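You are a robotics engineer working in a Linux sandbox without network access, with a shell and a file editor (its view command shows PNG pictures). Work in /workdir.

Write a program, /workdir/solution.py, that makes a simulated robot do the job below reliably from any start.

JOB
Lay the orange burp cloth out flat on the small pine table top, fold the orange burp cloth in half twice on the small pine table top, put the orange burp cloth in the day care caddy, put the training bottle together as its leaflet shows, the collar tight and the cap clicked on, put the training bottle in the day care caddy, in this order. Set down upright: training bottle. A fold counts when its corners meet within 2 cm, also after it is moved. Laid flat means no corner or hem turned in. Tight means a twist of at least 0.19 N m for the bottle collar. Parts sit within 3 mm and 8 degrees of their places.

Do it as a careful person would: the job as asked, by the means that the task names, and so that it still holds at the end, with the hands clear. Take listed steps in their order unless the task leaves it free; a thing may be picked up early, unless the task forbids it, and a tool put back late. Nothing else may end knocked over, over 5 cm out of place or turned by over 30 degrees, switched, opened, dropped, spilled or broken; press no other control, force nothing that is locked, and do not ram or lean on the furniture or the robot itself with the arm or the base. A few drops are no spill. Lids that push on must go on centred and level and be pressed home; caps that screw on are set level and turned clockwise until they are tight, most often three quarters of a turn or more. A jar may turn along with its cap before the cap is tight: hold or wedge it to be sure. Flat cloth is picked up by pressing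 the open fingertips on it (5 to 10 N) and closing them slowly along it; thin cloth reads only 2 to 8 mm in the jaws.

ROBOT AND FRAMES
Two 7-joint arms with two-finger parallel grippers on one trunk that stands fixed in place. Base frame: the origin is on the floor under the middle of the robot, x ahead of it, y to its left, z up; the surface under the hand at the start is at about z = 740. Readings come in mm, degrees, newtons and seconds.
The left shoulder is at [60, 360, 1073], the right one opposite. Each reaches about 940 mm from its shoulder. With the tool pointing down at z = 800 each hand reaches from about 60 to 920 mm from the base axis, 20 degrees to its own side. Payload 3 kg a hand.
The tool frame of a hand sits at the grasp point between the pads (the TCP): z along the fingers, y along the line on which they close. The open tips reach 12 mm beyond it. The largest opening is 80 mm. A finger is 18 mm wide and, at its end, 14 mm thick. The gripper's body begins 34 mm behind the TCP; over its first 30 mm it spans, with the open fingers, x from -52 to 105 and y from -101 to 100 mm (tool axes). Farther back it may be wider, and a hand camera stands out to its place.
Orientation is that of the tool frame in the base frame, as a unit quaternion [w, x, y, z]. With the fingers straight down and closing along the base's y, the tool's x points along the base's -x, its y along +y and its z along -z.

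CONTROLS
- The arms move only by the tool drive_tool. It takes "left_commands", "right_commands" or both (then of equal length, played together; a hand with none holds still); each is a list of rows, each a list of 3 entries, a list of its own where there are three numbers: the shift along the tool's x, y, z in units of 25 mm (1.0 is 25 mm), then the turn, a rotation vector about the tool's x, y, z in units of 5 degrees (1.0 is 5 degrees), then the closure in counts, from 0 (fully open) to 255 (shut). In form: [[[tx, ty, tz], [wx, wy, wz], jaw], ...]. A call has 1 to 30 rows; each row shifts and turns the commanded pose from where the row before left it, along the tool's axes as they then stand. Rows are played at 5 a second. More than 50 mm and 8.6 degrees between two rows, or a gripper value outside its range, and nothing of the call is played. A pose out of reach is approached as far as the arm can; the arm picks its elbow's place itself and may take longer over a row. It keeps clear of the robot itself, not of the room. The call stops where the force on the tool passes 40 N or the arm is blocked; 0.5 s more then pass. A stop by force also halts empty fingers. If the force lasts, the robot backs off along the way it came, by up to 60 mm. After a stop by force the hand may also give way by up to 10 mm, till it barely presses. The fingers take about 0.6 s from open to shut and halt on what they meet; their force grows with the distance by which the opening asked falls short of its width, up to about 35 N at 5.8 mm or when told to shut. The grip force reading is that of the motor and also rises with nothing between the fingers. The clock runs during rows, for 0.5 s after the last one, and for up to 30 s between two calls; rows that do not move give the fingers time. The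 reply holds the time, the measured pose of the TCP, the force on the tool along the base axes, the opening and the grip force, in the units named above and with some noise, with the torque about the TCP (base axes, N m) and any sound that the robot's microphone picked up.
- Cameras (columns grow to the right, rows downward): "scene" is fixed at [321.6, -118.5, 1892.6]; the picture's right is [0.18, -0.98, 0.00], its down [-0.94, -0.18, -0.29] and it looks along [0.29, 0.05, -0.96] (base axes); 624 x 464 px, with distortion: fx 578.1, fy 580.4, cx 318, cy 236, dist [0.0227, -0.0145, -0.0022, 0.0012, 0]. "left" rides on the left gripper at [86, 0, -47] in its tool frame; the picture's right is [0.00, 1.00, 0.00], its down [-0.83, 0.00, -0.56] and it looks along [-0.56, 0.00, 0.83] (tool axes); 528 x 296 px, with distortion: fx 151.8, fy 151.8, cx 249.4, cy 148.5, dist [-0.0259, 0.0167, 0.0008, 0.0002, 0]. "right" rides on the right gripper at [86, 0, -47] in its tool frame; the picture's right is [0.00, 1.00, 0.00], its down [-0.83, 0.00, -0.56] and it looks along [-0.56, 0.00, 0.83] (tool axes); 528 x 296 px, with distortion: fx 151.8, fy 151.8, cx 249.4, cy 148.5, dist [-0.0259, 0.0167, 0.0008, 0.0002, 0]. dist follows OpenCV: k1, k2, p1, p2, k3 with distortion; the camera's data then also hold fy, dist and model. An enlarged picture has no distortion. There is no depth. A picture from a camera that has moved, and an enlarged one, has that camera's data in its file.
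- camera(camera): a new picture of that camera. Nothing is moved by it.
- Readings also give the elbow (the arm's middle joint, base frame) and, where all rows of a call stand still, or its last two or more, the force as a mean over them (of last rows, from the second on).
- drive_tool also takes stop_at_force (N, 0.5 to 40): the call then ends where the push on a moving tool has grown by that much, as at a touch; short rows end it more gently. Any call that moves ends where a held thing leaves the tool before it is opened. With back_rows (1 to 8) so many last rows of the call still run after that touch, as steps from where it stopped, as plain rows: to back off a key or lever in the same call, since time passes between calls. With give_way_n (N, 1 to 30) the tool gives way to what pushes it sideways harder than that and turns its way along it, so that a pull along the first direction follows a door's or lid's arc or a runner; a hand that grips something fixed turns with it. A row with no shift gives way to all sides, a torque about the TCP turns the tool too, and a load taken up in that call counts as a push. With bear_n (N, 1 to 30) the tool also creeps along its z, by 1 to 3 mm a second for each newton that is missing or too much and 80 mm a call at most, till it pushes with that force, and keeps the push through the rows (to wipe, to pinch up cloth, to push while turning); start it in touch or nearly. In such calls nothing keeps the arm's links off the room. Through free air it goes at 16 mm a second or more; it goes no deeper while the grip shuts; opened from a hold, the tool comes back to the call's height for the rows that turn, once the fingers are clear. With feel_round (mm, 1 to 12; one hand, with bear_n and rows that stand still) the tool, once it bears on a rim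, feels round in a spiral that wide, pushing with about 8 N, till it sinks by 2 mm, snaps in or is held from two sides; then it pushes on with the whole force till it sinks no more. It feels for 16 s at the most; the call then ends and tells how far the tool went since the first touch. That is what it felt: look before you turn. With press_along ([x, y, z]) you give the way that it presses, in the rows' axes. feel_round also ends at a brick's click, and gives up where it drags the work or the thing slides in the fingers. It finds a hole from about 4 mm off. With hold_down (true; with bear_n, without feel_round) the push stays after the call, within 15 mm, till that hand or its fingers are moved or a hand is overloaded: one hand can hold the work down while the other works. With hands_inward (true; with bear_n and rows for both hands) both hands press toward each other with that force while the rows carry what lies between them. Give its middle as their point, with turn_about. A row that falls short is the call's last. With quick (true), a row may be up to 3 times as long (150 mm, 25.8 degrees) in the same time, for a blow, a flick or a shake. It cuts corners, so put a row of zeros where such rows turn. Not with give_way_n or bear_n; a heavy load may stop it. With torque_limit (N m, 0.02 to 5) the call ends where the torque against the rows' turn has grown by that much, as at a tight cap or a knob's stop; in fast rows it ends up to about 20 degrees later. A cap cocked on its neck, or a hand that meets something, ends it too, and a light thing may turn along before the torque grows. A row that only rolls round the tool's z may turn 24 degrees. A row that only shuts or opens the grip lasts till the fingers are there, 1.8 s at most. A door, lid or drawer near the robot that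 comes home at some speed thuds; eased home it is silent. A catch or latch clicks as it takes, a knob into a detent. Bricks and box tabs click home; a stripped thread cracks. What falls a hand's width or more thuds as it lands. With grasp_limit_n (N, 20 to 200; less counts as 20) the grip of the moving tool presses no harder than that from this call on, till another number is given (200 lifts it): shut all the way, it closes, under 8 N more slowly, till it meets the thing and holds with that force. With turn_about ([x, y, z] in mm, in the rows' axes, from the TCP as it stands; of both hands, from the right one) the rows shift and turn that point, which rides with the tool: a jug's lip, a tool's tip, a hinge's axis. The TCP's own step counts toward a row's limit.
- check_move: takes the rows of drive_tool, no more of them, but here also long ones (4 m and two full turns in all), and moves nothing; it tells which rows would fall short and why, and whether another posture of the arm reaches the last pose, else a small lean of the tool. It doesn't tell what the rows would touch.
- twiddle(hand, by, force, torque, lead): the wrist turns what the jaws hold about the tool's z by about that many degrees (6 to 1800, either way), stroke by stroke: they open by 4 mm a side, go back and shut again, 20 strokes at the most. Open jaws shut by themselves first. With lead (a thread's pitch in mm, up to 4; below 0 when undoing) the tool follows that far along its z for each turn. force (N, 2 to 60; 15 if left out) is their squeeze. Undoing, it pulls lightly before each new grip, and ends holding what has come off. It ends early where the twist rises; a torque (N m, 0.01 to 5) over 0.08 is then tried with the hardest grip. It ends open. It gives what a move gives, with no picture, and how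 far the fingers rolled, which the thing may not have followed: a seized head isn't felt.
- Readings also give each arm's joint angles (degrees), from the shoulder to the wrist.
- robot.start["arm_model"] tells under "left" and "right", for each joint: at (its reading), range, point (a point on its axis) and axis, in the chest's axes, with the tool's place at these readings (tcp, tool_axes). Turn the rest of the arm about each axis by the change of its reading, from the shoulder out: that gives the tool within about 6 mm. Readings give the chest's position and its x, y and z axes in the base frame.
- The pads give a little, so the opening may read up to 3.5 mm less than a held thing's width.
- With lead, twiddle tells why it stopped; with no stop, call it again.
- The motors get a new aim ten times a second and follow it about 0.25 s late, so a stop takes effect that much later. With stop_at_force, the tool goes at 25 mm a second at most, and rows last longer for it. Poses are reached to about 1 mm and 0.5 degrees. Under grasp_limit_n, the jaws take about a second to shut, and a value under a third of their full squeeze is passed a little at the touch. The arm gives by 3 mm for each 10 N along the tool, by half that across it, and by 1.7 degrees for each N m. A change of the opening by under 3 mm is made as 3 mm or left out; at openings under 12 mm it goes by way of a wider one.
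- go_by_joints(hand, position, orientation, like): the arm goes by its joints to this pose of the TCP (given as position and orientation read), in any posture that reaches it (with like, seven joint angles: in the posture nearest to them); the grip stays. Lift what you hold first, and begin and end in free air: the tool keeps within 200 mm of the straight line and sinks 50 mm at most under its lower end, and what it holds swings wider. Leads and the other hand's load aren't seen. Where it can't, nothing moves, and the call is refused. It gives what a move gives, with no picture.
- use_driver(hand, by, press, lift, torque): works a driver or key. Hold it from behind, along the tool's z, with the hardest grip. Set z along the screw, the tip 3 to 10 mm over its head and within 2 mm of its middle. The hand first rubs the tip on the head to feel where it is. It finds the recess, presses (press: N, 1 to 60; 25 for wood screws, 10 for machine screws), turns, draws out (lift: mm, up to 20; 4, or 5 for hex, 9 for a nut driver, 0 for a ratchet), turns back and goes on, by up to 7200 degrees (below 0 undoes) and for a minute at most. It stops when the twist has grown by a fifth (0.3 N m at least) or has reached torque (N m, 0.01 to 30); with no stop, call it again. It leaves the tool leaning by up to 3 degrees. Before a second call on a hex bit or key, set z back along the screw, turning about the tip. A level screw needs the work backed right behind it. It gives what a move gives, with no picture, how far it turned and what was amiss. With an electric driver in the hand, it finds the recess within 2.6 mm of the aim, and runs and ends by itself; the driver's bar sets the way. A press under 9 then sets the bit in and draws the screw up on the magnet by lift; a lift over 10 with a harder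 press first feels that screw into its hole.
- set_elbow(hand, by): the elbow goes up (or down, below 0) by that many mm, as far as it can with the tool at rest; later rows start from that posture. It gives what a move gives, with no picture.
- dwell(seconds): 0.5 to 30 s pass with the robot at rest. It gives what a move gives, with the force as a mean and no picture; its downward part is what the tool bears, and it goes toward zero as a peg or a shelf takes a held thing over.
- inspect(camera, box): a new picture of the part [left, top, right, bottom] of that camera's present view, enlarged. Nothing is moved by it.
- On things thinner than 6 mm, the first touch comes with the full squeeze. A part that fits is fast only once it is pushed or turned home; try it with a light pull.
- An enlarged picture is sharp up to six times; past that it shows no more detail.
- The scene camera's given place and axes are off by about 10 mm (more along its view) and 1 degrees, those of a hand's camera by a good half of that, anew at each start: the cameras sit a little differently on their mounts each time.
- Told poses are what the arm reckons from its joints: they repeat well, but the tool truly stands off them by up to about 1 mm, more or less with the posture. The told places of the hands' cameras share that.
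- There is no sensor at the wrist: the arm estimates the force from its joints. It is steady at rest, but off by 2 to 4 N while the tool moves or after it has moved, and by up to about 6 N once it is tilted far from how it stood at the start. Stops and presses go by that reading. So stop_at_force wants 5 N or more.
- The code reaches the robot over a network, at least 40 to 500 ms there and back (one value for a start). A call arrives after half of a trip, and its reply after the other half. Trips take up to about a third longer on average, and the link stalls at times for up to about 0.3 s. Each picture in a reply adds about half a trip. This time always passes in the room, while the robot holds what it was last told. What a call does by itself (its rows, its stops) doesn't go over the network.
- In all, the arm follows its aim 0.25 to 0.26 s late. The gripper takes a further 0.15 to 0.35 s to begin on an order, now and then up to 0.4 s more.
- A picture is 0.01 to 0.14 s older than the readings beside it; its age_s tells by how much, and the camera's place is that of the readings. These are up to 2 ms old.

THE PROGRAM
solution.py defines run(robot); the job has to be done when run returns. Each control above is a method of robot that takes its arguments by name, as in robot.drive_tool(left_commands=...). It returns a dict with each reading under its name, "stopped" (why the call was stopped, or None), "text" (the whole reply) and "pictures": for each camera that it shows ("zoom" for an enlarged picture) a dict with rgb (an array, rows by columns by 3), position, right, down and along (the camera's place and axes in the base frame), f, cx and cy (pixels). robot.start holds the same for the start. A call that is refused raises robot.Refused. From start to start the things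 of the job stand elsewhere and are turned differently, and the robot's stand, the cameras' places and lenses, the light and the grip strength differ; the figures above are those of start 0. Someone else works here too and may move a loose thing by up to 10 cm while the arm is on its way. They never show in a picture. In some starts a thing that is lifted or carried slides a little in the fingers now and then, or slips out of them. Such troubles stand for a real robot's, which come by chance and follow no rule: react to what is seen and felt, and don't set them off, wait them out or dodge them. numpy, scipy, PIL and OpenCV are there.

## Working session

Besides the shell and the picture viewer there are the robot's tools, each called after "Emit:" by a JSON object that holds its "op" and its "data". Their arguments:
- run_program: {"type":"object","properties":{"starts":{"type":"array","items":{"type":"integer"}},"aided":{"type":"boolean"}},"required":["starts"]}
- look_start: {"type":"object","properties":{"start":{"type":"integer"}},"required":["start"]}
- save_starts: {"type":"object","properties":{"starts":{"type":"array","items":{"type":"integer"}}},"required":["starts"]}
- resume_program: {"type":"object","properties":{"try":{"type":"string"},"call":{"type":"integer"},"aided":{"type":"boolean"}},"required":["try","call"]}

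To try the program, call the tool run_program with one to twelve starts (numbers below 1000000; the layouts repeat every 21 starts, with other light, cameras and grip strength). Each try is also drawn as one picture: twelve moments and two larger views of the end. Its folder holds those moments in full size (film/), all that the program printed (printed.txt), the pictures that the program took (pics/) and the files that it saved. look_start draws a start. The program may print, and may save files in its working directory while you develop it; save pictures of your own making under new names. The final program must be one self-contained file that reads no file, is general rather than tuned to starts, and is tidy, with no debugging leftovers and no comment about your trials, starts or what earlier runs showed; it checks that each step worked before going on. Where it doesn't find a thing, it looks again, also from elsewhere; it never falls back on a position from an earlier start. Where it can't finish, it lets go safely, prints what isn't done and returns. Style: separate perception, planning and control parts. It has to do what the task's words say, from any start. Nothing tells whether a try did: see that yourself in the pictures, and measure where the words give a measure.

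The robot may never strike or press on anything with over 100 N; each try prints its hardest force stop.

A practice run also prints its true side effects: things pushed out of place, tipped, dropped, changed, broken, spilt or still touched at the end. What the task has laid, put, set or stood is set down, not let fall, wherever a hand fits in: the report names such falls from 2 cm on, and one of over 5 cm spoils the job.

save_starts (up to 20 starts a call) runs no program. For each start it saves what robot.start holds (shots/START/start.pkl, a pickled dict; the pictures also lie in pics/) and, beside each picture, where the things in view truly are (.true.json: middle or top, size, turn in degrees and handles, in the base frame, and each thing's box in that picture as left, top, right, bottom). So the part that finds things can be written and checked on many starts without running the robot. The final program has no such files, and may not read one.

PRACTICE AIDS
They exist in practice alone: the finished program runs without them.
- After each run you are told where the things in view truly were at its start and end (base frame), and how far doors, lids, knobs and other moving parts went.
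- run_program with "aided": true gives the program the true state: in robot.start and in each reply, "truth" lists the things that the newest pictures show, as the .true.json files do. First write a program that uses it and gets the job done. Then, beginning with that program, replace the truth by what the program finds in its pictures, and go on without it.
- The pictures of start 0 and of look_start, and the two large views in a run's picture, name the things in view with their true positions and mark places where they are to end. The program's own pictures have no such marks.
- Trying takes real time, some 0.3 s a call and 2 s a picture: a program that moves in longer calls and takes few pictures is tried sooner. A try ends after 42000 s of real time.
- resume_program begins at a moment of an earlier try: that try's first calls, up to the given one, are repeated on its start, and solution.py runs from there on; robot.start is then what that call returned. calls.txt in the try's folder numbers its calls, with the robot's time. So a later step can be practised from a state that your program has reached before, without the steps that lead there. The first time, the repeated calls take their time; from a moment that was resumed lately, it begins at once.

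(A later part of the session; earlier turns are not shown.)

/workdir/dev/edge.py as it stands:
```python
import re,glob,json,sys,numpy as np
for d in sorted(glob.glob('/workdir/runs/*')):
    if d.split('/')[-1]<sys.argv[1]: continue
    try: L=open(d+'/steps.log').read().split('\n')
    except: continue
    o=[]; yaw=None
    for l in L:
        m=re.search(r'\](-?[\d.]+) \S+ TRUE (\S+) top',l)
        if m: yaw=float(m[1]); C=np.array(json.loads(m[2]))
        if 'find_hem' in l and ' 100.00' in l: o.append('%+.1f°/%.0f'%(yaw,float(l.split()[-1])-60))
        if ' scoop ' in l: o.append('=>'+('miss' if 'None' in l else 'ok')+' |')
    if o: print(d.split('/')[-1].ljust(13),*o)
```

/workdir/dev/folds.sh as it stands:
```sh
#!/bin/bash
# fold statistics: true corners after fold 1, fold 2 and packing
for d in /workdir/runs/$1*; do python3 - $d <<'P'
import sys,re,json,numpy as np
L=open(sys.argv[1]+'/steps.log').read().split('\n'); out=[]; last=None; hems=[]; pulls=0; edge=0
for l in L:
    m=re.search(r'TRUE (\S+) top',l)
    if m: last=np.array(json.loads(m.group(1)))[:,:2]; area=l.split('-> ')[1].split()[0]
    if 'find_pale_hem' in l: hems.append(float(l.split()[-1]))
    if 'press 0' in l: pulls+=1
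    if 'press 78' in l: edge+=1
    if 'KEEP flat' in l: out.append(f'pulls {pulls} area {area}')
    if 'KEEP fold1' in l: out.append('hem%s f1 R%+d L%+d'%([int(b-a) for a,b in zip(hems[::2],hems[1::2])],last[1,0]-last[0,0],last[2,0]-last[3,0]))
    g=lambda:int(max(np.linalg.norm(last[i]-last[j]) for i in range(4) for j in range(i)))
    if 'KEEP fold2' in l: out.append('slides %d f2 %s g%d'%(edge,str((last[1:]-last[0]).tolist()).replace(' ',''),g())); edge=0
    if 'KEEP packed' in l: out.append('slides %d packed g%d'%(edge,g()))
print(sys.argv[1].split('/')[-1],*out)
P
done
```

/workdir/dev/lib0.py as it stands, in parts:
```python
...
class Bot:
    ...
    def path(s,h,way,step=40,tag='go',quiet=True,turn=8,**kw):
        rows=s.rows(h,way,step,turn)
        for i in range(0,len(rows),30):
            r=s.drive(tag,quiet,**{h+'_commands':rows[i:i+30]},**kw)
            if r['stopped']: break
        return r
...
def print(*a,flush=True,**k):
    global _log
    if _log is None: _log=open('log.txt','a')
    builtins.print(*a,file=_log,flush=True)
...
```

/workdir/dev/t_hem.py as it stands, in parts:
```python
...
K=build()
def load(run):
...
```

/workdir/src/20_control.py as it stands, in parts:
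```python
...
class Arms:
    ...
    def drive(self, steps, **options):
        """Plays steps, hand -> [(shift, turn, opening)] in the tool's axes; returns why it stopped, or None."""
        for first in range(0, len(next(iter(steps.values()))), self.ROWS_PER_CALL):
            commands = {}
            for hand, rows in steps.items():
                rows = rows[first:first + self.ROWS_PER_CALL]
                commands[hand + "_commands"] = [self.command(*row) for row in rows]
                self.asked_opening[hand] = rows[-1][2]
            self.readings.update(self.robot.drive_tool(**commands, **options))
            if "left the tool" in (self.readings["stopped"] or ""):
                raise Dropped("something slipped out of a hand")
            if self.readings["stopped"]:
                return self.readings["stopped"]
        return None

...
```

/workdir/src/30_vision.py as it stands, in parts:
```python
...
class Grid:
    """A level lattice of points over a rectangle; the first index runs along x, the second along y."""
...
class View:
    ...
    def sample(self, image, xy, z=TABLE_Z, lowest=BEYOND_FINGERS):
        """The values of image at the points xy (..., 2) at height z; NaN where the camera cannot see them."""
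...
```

```bash
cd /workdir; dev/folds.sh 115; python dev/edge.py 115; for s in 226 238 251; do echo == $s; awk '/^# turn_to_edge/{f=1} f&&!/check_move|can_follow/{print} /^# scoop/{f=0}' runs/115_start$s/calls.log | sed -E 's/\["right joints[^]]*\]",? ?//; s/E\[.*J\[[^]]*\]//; s/drive_tool//' | cut -c1-210; done
```

```text
115_start222 pulls 4 area 0.970 hem[3, 4] f1 R+5 L+3 slides 3 f2 [[1,4],[-7,1],[9,0]] g16 slides 3 packed g14
115_start224 pulls 4 area 0.967 hem[3, 6] f1 R+3 L+9 slides 3 f2 [[1,3],[-7,6],[-3,-1]] g9 slides 2 packed g11
115_start225
115_start226 pulls 8 area 0.958 hem[4, 5] f1 R+3 L+4
115_start229 pulls 4 area 0.967 pulls 4 area 0.965 pulls 4 area 0.962 pulls 4 area 0.964 pulls 4 area 0.966 hem[4, 6] f1 R+6 L+7 slides 3 f2 [[0,4],[-11,2],[1,-2]] g12 slides 2 packed g13
115_start233 pulls 4 area 0.961 hem[0, 4] f1 R+4 L+7 slides 4 f2 [[1,3],[-11,8],[2,5]] g13 slides 2 packed g16
115_start238 pulls 3 area 0.968 hem[5, 4] f1 R+3 L+8
115_start239 pulls 4 area 0.966 hem[5, 1] f1 R+4 L+7 slides 2 f2 [[0,3],[-12,3],[-3,-1]] g12 slides 2 packed g13
115_start242 pulls 3 area 0.965 hem[8, 3] f1 R+1 L+4 slides 2 f2 [[1,1],[3,7],[7,2]] g7 slides 1 packed g8
115_start251 pulls 3 area 0.968 hem[6, 6] f1 R+2 L+13
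115_start222  +2.5°/11 +1.3°/7 +0.9°/13 =>ok | -3.6°/22 -1.8°/23 -2.2°/21 =>ok |
115_start224  -0.7°/10 -1.7°/10 -2.0°/12 =>ok | +0.0°/17 +0.8°/18 =>ok |
115_start226  -0.3°/29 +0.3°/23 +1.1°/32 +0.9°/7 +0.7°/21 +0.9°/14 =>miss | +1.0°/14 =>miss | +1.0°/13 =>miss |
115_start229  +1.6°/8 +1.2°/11 +1.2°/12 =>ok | -4.1°/23 +0.0°/22 =>ok |
115_start233  +0.6°/8 +0.5°/9 +0.6°/10 +1.0°/16 =>ok | +0.0°/27 +0.0°/22 =>ok |
115_start238  +2.7°/35 +1.9°/23 +2.4°/22 +1.0°/22 +1.3°/19 +1.5°/7 +1.2°/26 +2.0°/16 =>miss | +1.9°/18 +1.7°/13 =>miss | +1.5°/14 =>miss |
115_start239  +2.6°/7 +0.2°/15 =>ok | +2.4°/23 -0.7°/19 =>ok |
115_start242  +0.8°/3 -0.6°/12 =>ok | +1.7°/21 =>ok |
115_start251  -2.8°/10 -1.3°/18 -0.7°/21 -0.5°/8 -0.6°/2 -0.9°/22 -0.8°/14 =>miss | -0.6°/26 -0.7°/11 -0.7°/20 -0.8°/15 =>miss | -0.4°/18 -0.2°/11 -0.2°/13 =>miss |
== 226
# turn_to_edge 90.00 14.00 -> 14.50
384 673.3   r[5] [342.7, -123.9, 894.7] F[0.2, 0.6, 1.8] Tz0.08 w79.9 g0.1  ]
385 674.6   r[2] [342.7, -123.4, 847.4] F[-0.6, 0.2, 2.4] Tz0.0 w79.9 g0.1  ]
387 676.7   r[4] [342.8, -123.7, 767.7] F[-0.1, -0.2, 2.9] Tz0.07 w79.9 g0.1  ]
388 681.3  {'stop_at_force': 12.0} r[17] [388.1, -124.4, 773.2] F[-0.8, 0.8, 2.4] Tz0.08 w79.9 g0.0  ]
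389 684.2  {'grasp_limit_n': 200} r[10] [352.6, -123.0, 755.6] F[-0.1, -0.7, 3.5] Tz0.08 w0.0 g21.7  ]
390 685.7   r[1] [352.9, -123.0, 755.7] F[-0.2, -0.7, 3.4] Tz0.08 w29.9 g0.1  ]
391 688.8   r[11] [343.0, -123.1, 847.1] F[-0.1, 0.2, 1.7] Tz0.02 w29.9 g0.1  ]
# scoop 350.27 -123.64 -> None
# turn_to_edge 0.00 14.00 -> 14.06
400 701.3   r[5] [341.2, -123.5, 895.3] F[-1.0, -0.2, 2.2] Tz-0.03 w79.9 g0.0  ]
401 702.6   r[2] [340.0, -123.9, 846.4] F[0.2, 0.1, 1.5] Tz0.08 w79.9 g0.1  ]
403 704.7   r[4] [340.8, -123.8, 768.2] F[-0.5, -1.6, 1.9] Tz0.04 w79.9 g0.1  ]
404 709.3  {'stop_at_force': 12.0} r[17] [386.6, -124.2, 773.4] F[-0.6, -1.0, 3.1] Tz0.07 w79.9 g0.0  ]
405 712.3  {'grasp_limit_n': 200} r[10] [351.0, -123.5, 754.8] F[-1.1, -0.7, 2.5] Tz0.0 w0.0 g22.2  ]
406 713.8   r[1] [350.8, -123.5, 755.2] F[-1.5, -1.1, 2.1] Tz0.03 w29.9 g0.0  ]
407 716.9   r[11] [340.8, -124.2, 848.1] F[-0.7, 0.0, 2.0] Tz0.05 w29.9 g0.0  ]
# scoop 348.34 -123.83 -> None
# turn_to_edge 0.00 14.00 -> 13.34
416 730.0   r[5] [339.9, -122.8, 895.0] F[0.5, -0.4, 3.0] Tz0.07 w79.9 g0.0  ]
417 731.3   r[2] [339.0, -123.7, 847.0] F[-0.9, -1.2, 2.7] Tz0.15 w79.9 g0.0  ]
419 733.4   r[4] [339.7, -122.1, 767.6] F[-1.6, -0.7, 2.3] Tz0.03 w79.9 g0.0  ]
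420 738.0  {'stop_at_force': 12.0} r[17] [386.3, -123.6, 773.2] F[-0.9, 0.2, 2.7] Tz0.07 w79.9 g0.1  ]
421 740.9  {'grasp_limit_n': 200} r[10] [350.0, -123.1, 755.5] F[-0.4, 0.0, 2.3] Tz0.0 w0.0 g21.9  ]
422 742.4   r[1] [350.2, -123.1, 755.6] F[-0.5, 0.1, 2.3] Tz0.0 w29.9 g0.1  ]
423 745.5   r[11] [339.4, -123.1, 847.6] F[-0.6, 0.9, 1.5] Tz-0.08 w29.9 g0.0  ]
# scoop 347.33 -123.05 -> None
== 238
# turn_to_edge 90.00 14.00 -> 15.59
325 480.3   r[5] [342.9, -119.2, 893.9] F[1.7, -1.0, 1.0] Tz-0.02 w77.5 g0.1  ]
326 481.3   r[2] [342.9, -120.5, 847.3] F[-0.9, -0.9, 1.7] Tz-0.02 w77.5 g0.0  ]
328 482.9   r[4] [342.6, -119.6, 767.7] F[-0.3, -1.8, 0.6] Tz-0.05 w77.5 g0.0  ]
329 487.3  {'stop_at_force': 12.0} r[17] [389.4, -119.7, 773.4] F[1.1, -0.2, 1.3] Tz-0.17 w77.5 g0.2  ]
330 489.9  {'grasp_limit_n': 200} r[10] [352.9, -118.9, 756.1] F[1.3, -1.5, 0.4] Tz0.03 w0.0 g19.2  ]
331 491.2   r[1] [353.5, -119.9, 756.2] F[0.7, -2.4, 0.0] Tz0.07 w30.0 g0.1  ]
332 494.1   r[11] [342.3, -118.7, 847.2] F[-0.5, -0.7, 0.6] Tz-0.09 w30.0 g0.0  ]
# scoop 350.67 -119.58 -> None
# turn_to_edge 0.00 14.00 -> 12.86
358 528.8   r[5] [341.4, -117.9, 894.3] F[1.3, -1.6, 0.2] Tz-0.04 w79.8 g0.0  ]
359 529.9   r[2] [341.0, -118.4, 847.1] F[1.5, -3.0, 1.0] Tz0.05 w79.8 g0.0  ]
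361 531.5   r[4] [340.1, -117.4, 768.6] F[0.1, -2.4, 0.3] Tz-0.02 w79.8 g0.1  ]
362 535.9  {'stop_at_force': 12.0} r[17] [387.5, -118.8, 772.6] F[-1.7, -1.0, 0.6] Tz-0.02 w79.8 g0.1  ]
363 538.5  {'grasp_limit_n': 200} r[10] [350.4, -117.8, 756.4] F[-0.4, -3.2, -0.5] Tz-0.01 w0.0 g21.1  ]
364 540.0   r[1] [350.5, -117.7, 756.4] F[0.4, -2.6, -0.8] Tz-0.05 w30.0 g0.1  ]
365 542.8   r[11] [341.1, -117.9, 847.5] F[-0.8, -3.0, -0.5] Tz-0.05 w30.0 g0.1  ]
# scoop 348.53 -118.03 -> None
# turn_to_edge 0.00 14.00 -> 13.53
374 553.5   r[5] [338.5, -117.8, 894.0] F[0.3, -1.6, -1.6] Tz-0.04 w79.8 g0.1  ]
375 554.6   r[2] [339.8, -118.3, 846.7] F[-0.6, -1.8, 0.1] Tz0.07 w79.8 g0.0  ]
377 556.2   r[4] [338.9, -116.9, 767.8] F[-0.3, -2.3, -0.4] Tz-0.02 w79.8 g0.1  ]
378 560.6  {'stop_at_force': 12.0} r[17] [386.3, -117.9, 773.5] F[-0.3, -2.1, 0.3] Tz0.0 w79.8 g0.1  ]
379 563.4  {'grasp_limit_n': 200} r[10] [349.4, -117.1, 755.8] F[1.6, -0.6, -0.1] Tz-0.03 w0.0 g19.1  ]
380 564.7   r[1] [349.5, -117.2, 755.8] F[1.6, -0.7, -0.2] Tz-0.01 w30.0 g0.0  ]
381 567.5   r[11] [339.1, -116.9, 847.3] F[0.2, -0.9, -1.1] Tz-0.14 w30.0 g0.0  ]
# scoop 347.24 -117.40 -> None
== 251
# turn_to_edge 90.00 14.00 -> 14.23
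291 501.5   r[5] [292.4, -122.2, 894.2] F[-0.5, -0.6, -0.5] Tz0.18 w80.0 g0.0  ]
292 502.8   r[2] [292.1, -122.4, 847.4] F[-0.4, 0.2, -0.1] Tz0.02 w80.0 g0.0  ]
294 504.8   r[4] [291.9, -121.7, 767.9] F[-0.6, 0.0, 0.5] Tz0.2 w80.0 g0.1  ]
295 509.4  {'stop_at_force': 12.0} r[17] [338.4, -122.5, 772.9] F[-0.4, 1.2, 0.2] Tz0.04 w80.0 g0.1  ]
296 512.5  {'grasp_limit_n': 200} r[10] [301.5, -122.0, 756.2] F[-1.1, 1.5, 2.2] Tz-0.01 w0.0 g32.9  ]
297 514.0   r[1] [302.2, -121.7, 755.7] F[0.0, 1.9, 0.4] Tz0.02 w30.1 g0.1  ]
298 517.0   r[11] [292.5, -121.9, 847.5] F[-1.4, 0.0, 0.5] Tz0.07 w30.1 g0.1  ]
# scoop 299.98 -122.07 -> None
# turn_to_edge 0.00 14.00 -> 15.00
361 616.5   r[5] [291.0, -121.3, 893.7] F[0.1, -0.3, -0.2] Tz0.09 w80.0 g0.0  ]
362 617.7   r[2] [290.7, -120.9, 847.8] F[0.2, 1.0, 1.0] Tz0.08 w80.0 g0.0  ]
364 619.9   r[5] [290.3, -121.7, 768.0] F[-0.5, 0.2, -0.3] Tz0.12 w80.0 g0.0  ]
365 624.5  {'stop_at_force': 12.0} r[17] [336.1, -121.5, 772.8] F[-0.4, 0.8, 1.3] Tz0.03 w80.0 g0.1  ]
366 627.7  {'grasp_limit_n': 200} r[10] [301.1, -121.7, 756.1] F[-0.4, 0.6, 0.6] Tz0.12 w0.0 g32.0  ]
367 629.2   r[1] [301.2, -121.9, 756.1] F[-0.4, 0.5, 0.4] Tz0.12 w30.1 g0.0  ]
368 632.4   r[11] [290.7, -120.7, 848.1] F[-0.7, -0.4, 0.6] Tz0.1 w30.1 g0.0  ]
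# scoop 298.31 -121.43 -> None
# turn_to_edge 0.00 14.00 -> 12.69
412 700.7   r[5] [289.6, -121.6, 894.3] F[-1.0, 0.4, -0.2] Tz0.0 w79.7 g0.1  ]
413 702.0   r[2] [289.6, -121.5, 847.4] F[-1.4, 0.4, 1.1] Tz0.11 w79.7 g0.1  ]
415 704.1   r[4] [288.8, -121.0, 767.9] F[-0.3, 1.3, 0.1] Tz0.17 w79.7 g0.1  ]
416 708.6  {'stop_at_force': 12.0} r[17] [336.2, -121.8, 772.9] F[-1.0, 0.6, 0.9] Tz0.04 w79.7 g0.1  ]
417 711.4  {'grasp_limit_n': 200} r[10] [299.5, -121.8, 755.7] F[-1.8, 0.2, 0.2] Tz0.12 w0.0 g30.7  ]
418 712.9   r[1] [299.7, -121.8, 755.8] F[-1.7, 0.2, 0.0] Tz0.12 w30.1 g0.0  ]
419 716.0   r[11] [290.7, -121.9, 848.1] F[-0.3, -0.3, 0.2] Tz0.22 w30.1 g0.2  ]
# scoop 297.27 -121.62 -> None
```

```bash
cd /workdir; cat > dev/t_edge.py <<'E'
import sys; sys.path.insert(0,'/workdir/dev')
from t_hem import *
def cases(run):
    out=[]; L=open('/workdir/runs/'+run+'/steps.log').read().split('\n')
    for l in L:
        m=re.match(r'(\d+) find_hem \[ *(\S+) +(\S+) *\] (\S+) 100.00 -> (\S+)',l)
        if m: out.append((int(m[1]),np.array([float(m[2]),float(m[3])]),float(m[5])))
    return out
def panel(v,st,mask=None):
    g=K.Grid(st-[130,100],st+[10,100],0.5)
    rgb=np.nan_to_num(v.sample(v.rgb,g.xy,742,2.0)).astype(np.uint8)[::-1,::-1].copy()
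    m=(np.nan_to_num(v.sample(v.cloth,g.xy,742,2.0))>.5).astype(np.uint8)[::-1,::-1].copy()
    r=np.nan_to_num(v.sample(v.redness,g.xy,742,2.0))[::-1,::-1]
    o=rgb.copy(); cv2.drawContours(o,cv2.findContours(m,cv2.RETR_LIST,cv2.CHAIN_APPROX_NONE)[0],-1,(0,0,255),1)
    return np.vstack([o,np.dstack([np.clip(r*800+60,0,255).astype(np.uint8)]*3)])
if __name__=='__main__':
    cols=[]
    for a in sys.argv[1:]:
        run,k=a.split(':'); n,st,old=cases(run)[int(k)]; v,P,_=load(run)(n,'right'); print(a,n,st,old,v.wood); cols.append(panel(v,st))
    Image.fromarray(np.hstack(cols)).save('/workdir/view/a.jpg',quality=92)
E
python dev/t_edge.py 115_start226:5 115_start238:7 115_start251:6 113_start217:3
```

```text
115_start226:5 383 [ 410.3 -109.9] 74.5 [ 0.1 -0.3]
115_start238:7 324 [ 410.7 -111.5] 75.59 [ 0.2 -0.4]
115_start251:6 290 [ 360.  -109.9] 74.23 [ 0.2 -0.4]
113_start217:3 280 [ 410.3 -110.5] 70.62 [ 0.2 -0.3]
```

View /workdir/view/a.jpg

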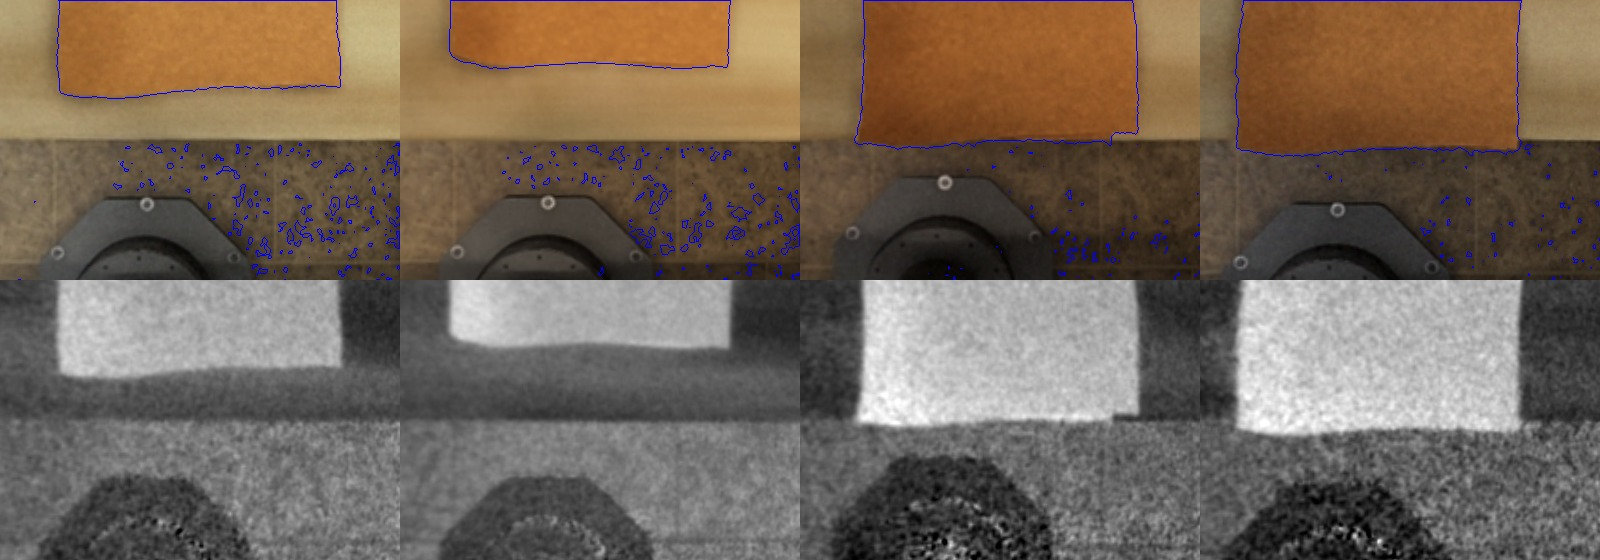

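```bash
cd /workdir; ls; wc -l src/*.py; cat src/10_base.py src/20_control.py
```

```text
data
dev
pics
runs
shots
solution.py
src
start0
view
  115 src/10_base.py
  103 src/20_control.py
  226 src/30_vision.py
  266 src/40_things.py
  326 src/50_planning.py
  150 src/60_station.py
  230 src/70_cloth.py
  260 src/80_bottle.py
   31 src/90_run.py
 1707 total
"""Fold the burp cloth, assemble the training bottle and pack both into the day care caddy.

Millimetres, degrees and newtons in the base frame throughout. A hand's pose is the vector
(x, y, z, yaw, lean_x, lean_y): the fingers point down, are turned by yaw about the vertical,
and the wrist then leans toward (lean_x, lean_y) by that vector's length.
"""
from contextlib import suppress
from dataclasses import dataclass
from functools import cached_property
from itertools import combinations, product

import cv2
import numpy as np
from scipy import ndimage, optimize
from scipy.spatial.transform import Rotation

LEFT, RIGHT = "left", "right"
TABLE_Z = 740.0
TIP = 12.0
FULL_OPENING = 80.0
SHOULDER = {LEFT: np.array([60.0, 360.0, 1073.0]), RIGHT: np.array([60.0, -360.0, 1073.0])}
CAMERA_ON_TOOL = np.array([86.0, 0.0, -47.0])
CAMERA_AXES = np.array([[0.0, 1.0, 0.0], [-0.827, 0.0, -0.562], [-0.562, 0.0, 0.827]])
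TCP_IN_CAMERA = np.array([0.0, 44.7, 87.2])
PADS_IN_CAMERA, PAD_SPACING = np.array([-0.3, 42.2, 85.9]), 87.6
BEYOND_FINGERS, WHOLE_PICTURE = 0.26, 2.0


class Trouble(Exception):
    """A step did not have its intended effect."""


class Dropped(Trouble):
    """What a hand held has slipped out of it."""


# ======================================================================================
# Geometry
# ======================================================================================

def unit(vector):
    return np.asarray(vector, float) / np.linalg.norm(vector)


def heading(angle):
    return np.array([np.cos(np.radians(angle)), np.sin(np.radians(angle))])


def bearing(vector):
    return np.degrees(np.arctan2(vector[1], vector[0]))


def wrap(angle, around=0.0, period=360.0):
    return (angle - around + period / 2) % period - period / 2 + around


def turned(points, angle):
    """Level points (..., 2) turned about the origin."""
    cos, sin = heading(angle)
    return np.asarray(points, float) @ np.array([[cos, sin], [-sin, cos]])


def pose(xy, z, yaw=0.0, lean=(0.0, 0.0)):
    return np.array([xy[0], xy[1], z, yaw, lean[0], lean[1]], float)


def shifted(start, dx=0.0, dy=0.0, dz=0.0):
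    return start + np.array([dx, dy, dz, 0.0, 0.0, 0.0])


def leaning(lean):
    return Rotation.from_rotvec([-lean[1], lean[0], 0.0], degrees=True).as_matrix()


def tool_axes(hand_pose):
    """The tool's x, y and z axes as columns."""
    turn = Rotation.from_euler("z", hand_pose[3], degrees=True).as_matrix()
    return leaning(hand_pose[4:6]) @ turn @ np.diag([-1.0, 1.0, -1.0])


def middle_yaw(hand, xy):
    """The middle of the wrist's range of turn when the hand is over xy."""
    return bearing(np.asarray(xy)[:2] - SHOULDER[hand][:2]) + (45.0 if hand == RIGHT else -45.0)


def pose_from_reading(hand, position, quaternion):
    axes = Rotation.from_quat(np.roll(quaternion, -1)).as_matrix()
    up = -axes[:, 2]
    lean = np.degrees(np.arctan2(np.hypot(up[0], up[1]), up[2])) * heading(bearing(up))
    yaw = bearing(-(leaning(lean).T @ axes)[:, 0])
    return pose(position, position[2], wrap(yaw, middle_yaw(hand, position)), lean)


def camera_over(target, distance, yaw, tilt):
    """The pose that puts the hand camera straight over target, the tool tilted to bring it into view."""
    result = pose(target, 0.0, yaw, tilt * heading(yaw))
    result[:3] = np.asarray(target, float) + [0.0, 0.0, distance] - tool_axes(result) @ CAMERA_ON_TOOL
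    return result


def tool_points(model, angles):
    """The TCP and a point on each of the tool's axes, in the chest's frame, at these joint angles."""
    points = np.vstack([model["tcp"], model["tcp"] + 100 * np.array(model["tool_axes"])])
    for angle, at, axis, point in reversed(list(zip(angles, model["at"], model["axis"], model["point"]))):
        points = Rotation.from_rotvec(np.multiply(axis, angle - at), degrees=True).apply(points - point) + point
    return points


def twisted_posture(model, angles, twist):
    """The joint angles that keep the tool in place and have the third joint as near to twist as they can."""
    low, high = np.transpose(model["range"])
    start = tool_points(model, angles)
    guess = np.clip(angles + (twist - angles[2]) * np.array([-1, 0, 1, 0, 0, 0, 0]), low + 3, high - 3)
    return optimize.least_squares(lambda trial: np.r_[(tool_points(model, trial) - start).ravel(), trial[2] - twist],
                                  guess, bounds=(low + 2, high - 2)).x.tolist()


# ======================================================================================
# Control
# ======================================================================================

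class Arms:
    """Drives the hands through poses and keeps the latest readings."""

    ROWS_PER_CALL = 30

    def __init__(self, robot):
        self.robot = robot
        self.readings = dict(robot.start)
        self.asked_opening = {LEFT: FULL_OPENING, RIGHT: FULL_OPENING}

    def pose(self, hand):
        return pose_from_reading(hand, self.readings[hand + "_position"], self.readings[hand + "_orientation"])

    def opening(self, hand):
        return self.readings[hand + "_width"]

    @staticmethod
    def command(shift, turn, opening):
        return [(np.asarray(shift) / 25).tolist(), (np.asarray(turn) / 5).tolist(),
                float(np.clip(255 * (1 - opening / FULL_OPENING), 0, 255))]

    def drive(self, steps, **options):
        """Plays steps, hand -> [(shift, turn, opening)] in the tool's axes; returns why it stopped, or None."""
        for first in range(0, len(next(iter(steps.values()))), self.ROWS_PER_CALL):
            commands = {}
            for hand, rows in steps.items():
                rows = rows[first:first + self.ROWS_PER_CALL]
                commands[hand + "_commands"] = [self.command(*row) for row in rows]
                self.asked_opening[hand] = rows[-1][2]
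            self.readings.update(self.robot.drive_tool(**commands, **options))
            if "left the tool" in (self.readings["stopped"] or ""):
                raise Dropped("something slipped out of a hand")
            if self.readings["stopped"]:
                return self.readings["stopped"]
        return None

    def steps_along(self, hand, track, openings=None):
        track = [self.pose(hand), *track]
        axes = [tool_axes(p) for p in track]
        return [(axes[i].T @ (track[i + 1][:3] - track[i][:3]),
                 Rotation.from_matrix(axes[i].T @ axes[i + 1]).as_rotvec(degrees=True),
                 self.asked_opening[hand] if openings is None else openings[i])
                for i in range(len(track) - 1)]

    def can_follow(self, hand, track):
        rows = [self.command(*step) for step in self.steps_along(hand, track)]
        return "fall short" not in self.robot.check_move(**{hand + "_commands": rows})["text"]

    def follow(self, tracks, openings=None, **options):
        """Plays one row for each pose of the tracks, hand -> [pose]."""
        return self.drive({hand: self.steps_along(hand, track, openings) for hand, track in tracks.items()}, **options)

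    def try_move(self, ways, step=40.0, turn=8.0, rest=0, **options):
        """Moves the hands together along straight lines through their waypoints, hand -> [pose]."""
        tracks = {hand: [self.pose(hand)] for hand in ways}
        for goals in zip(*ways.values()):
            changes = [goal - track[-1] for goal, track in zip(goals, tracks.values())]
            count = int(np.ceil(max(max(np.linalg.norm(c[:3]) / step, (abs(c[3]) + np.hypot(*c[4:])) / turn, 1)
                                    for c in changes)))
            for change, track in zip(changes, tracks.values()):
                track.extend([track[-1] + change * i / count for i in range(1, count + 1)])
        return self.follow({hand: track[1:] + track[-1:] * rest for hand, track in tracks.items()}, **options)

    def is_at(self, goals, tolerance):
        misses = [self.pose(hand) - goal for hand, goal in goals.items()]
        return all(np.linalg.norm(miss[:3]) < tolerance and np.linalg.norm(miss[3:]) < tolerance + 1 for miss in misses)

    def move_together(self, goals, step=40.0, tolerance=3.0, **options):
        """Moves the hands straight to their goals, hand -> pose; raises Trouble if they do not get there."""
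        for _ in range(3):
            stopped = self.try_move({hand: [goal] for hand, goal in goals.items()}, step, **options)
            if self.is_at(goals, tolerance):
                return
            if stopped and "reach" not in stopped:
                break
        raise Trouble(f"a hand did not get where it was sent ({stopped or 'out of reach'})")

    def move(self, hand, *way, step=40.0, **options):
        for index, goal in enumerate(way, 1):
            if index == len(way) or not self.is_at({hand: goal}, 3.0):
                self.move_together({hand: goal}, step, **options)

    def straighten_right_arm(self, twist=-5.0):
        """Undoes, high in the air, the twist that the upper arm gathers and that would swing the elbow at the wall."""
        angles = self.readings["right_joint angles"]
        if self.pose(RIGHT)[2] > 930 and abs(angles[2] - twist) > 8:
            like = twisted_posture(self.robot.start["arm_model"][RIGHT], angles, twist)
            with suppress(self.robot.Refused):
                self.readings.update(self.robot.go_by_joints(hand=RIGHT, position=self.readings["right_position"],
                                                             orientation=self.readings["right_orientation"], like=like))

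    def hold(self, hands, rows, **options):
        """Rows that stand still, e.g. to let a press build up."""
        return self.drive({h: [((0, 0, 0), (0, 0, 0), self.asked_opening[h])] * rows for h in hands}, **options)

    def set_opening(self, hands, opening, rows=1, **options):
        return self.drive({h: [((0, 0, 0), (0, 0, 0), opening)] * rows for h in hands}, **options)
```

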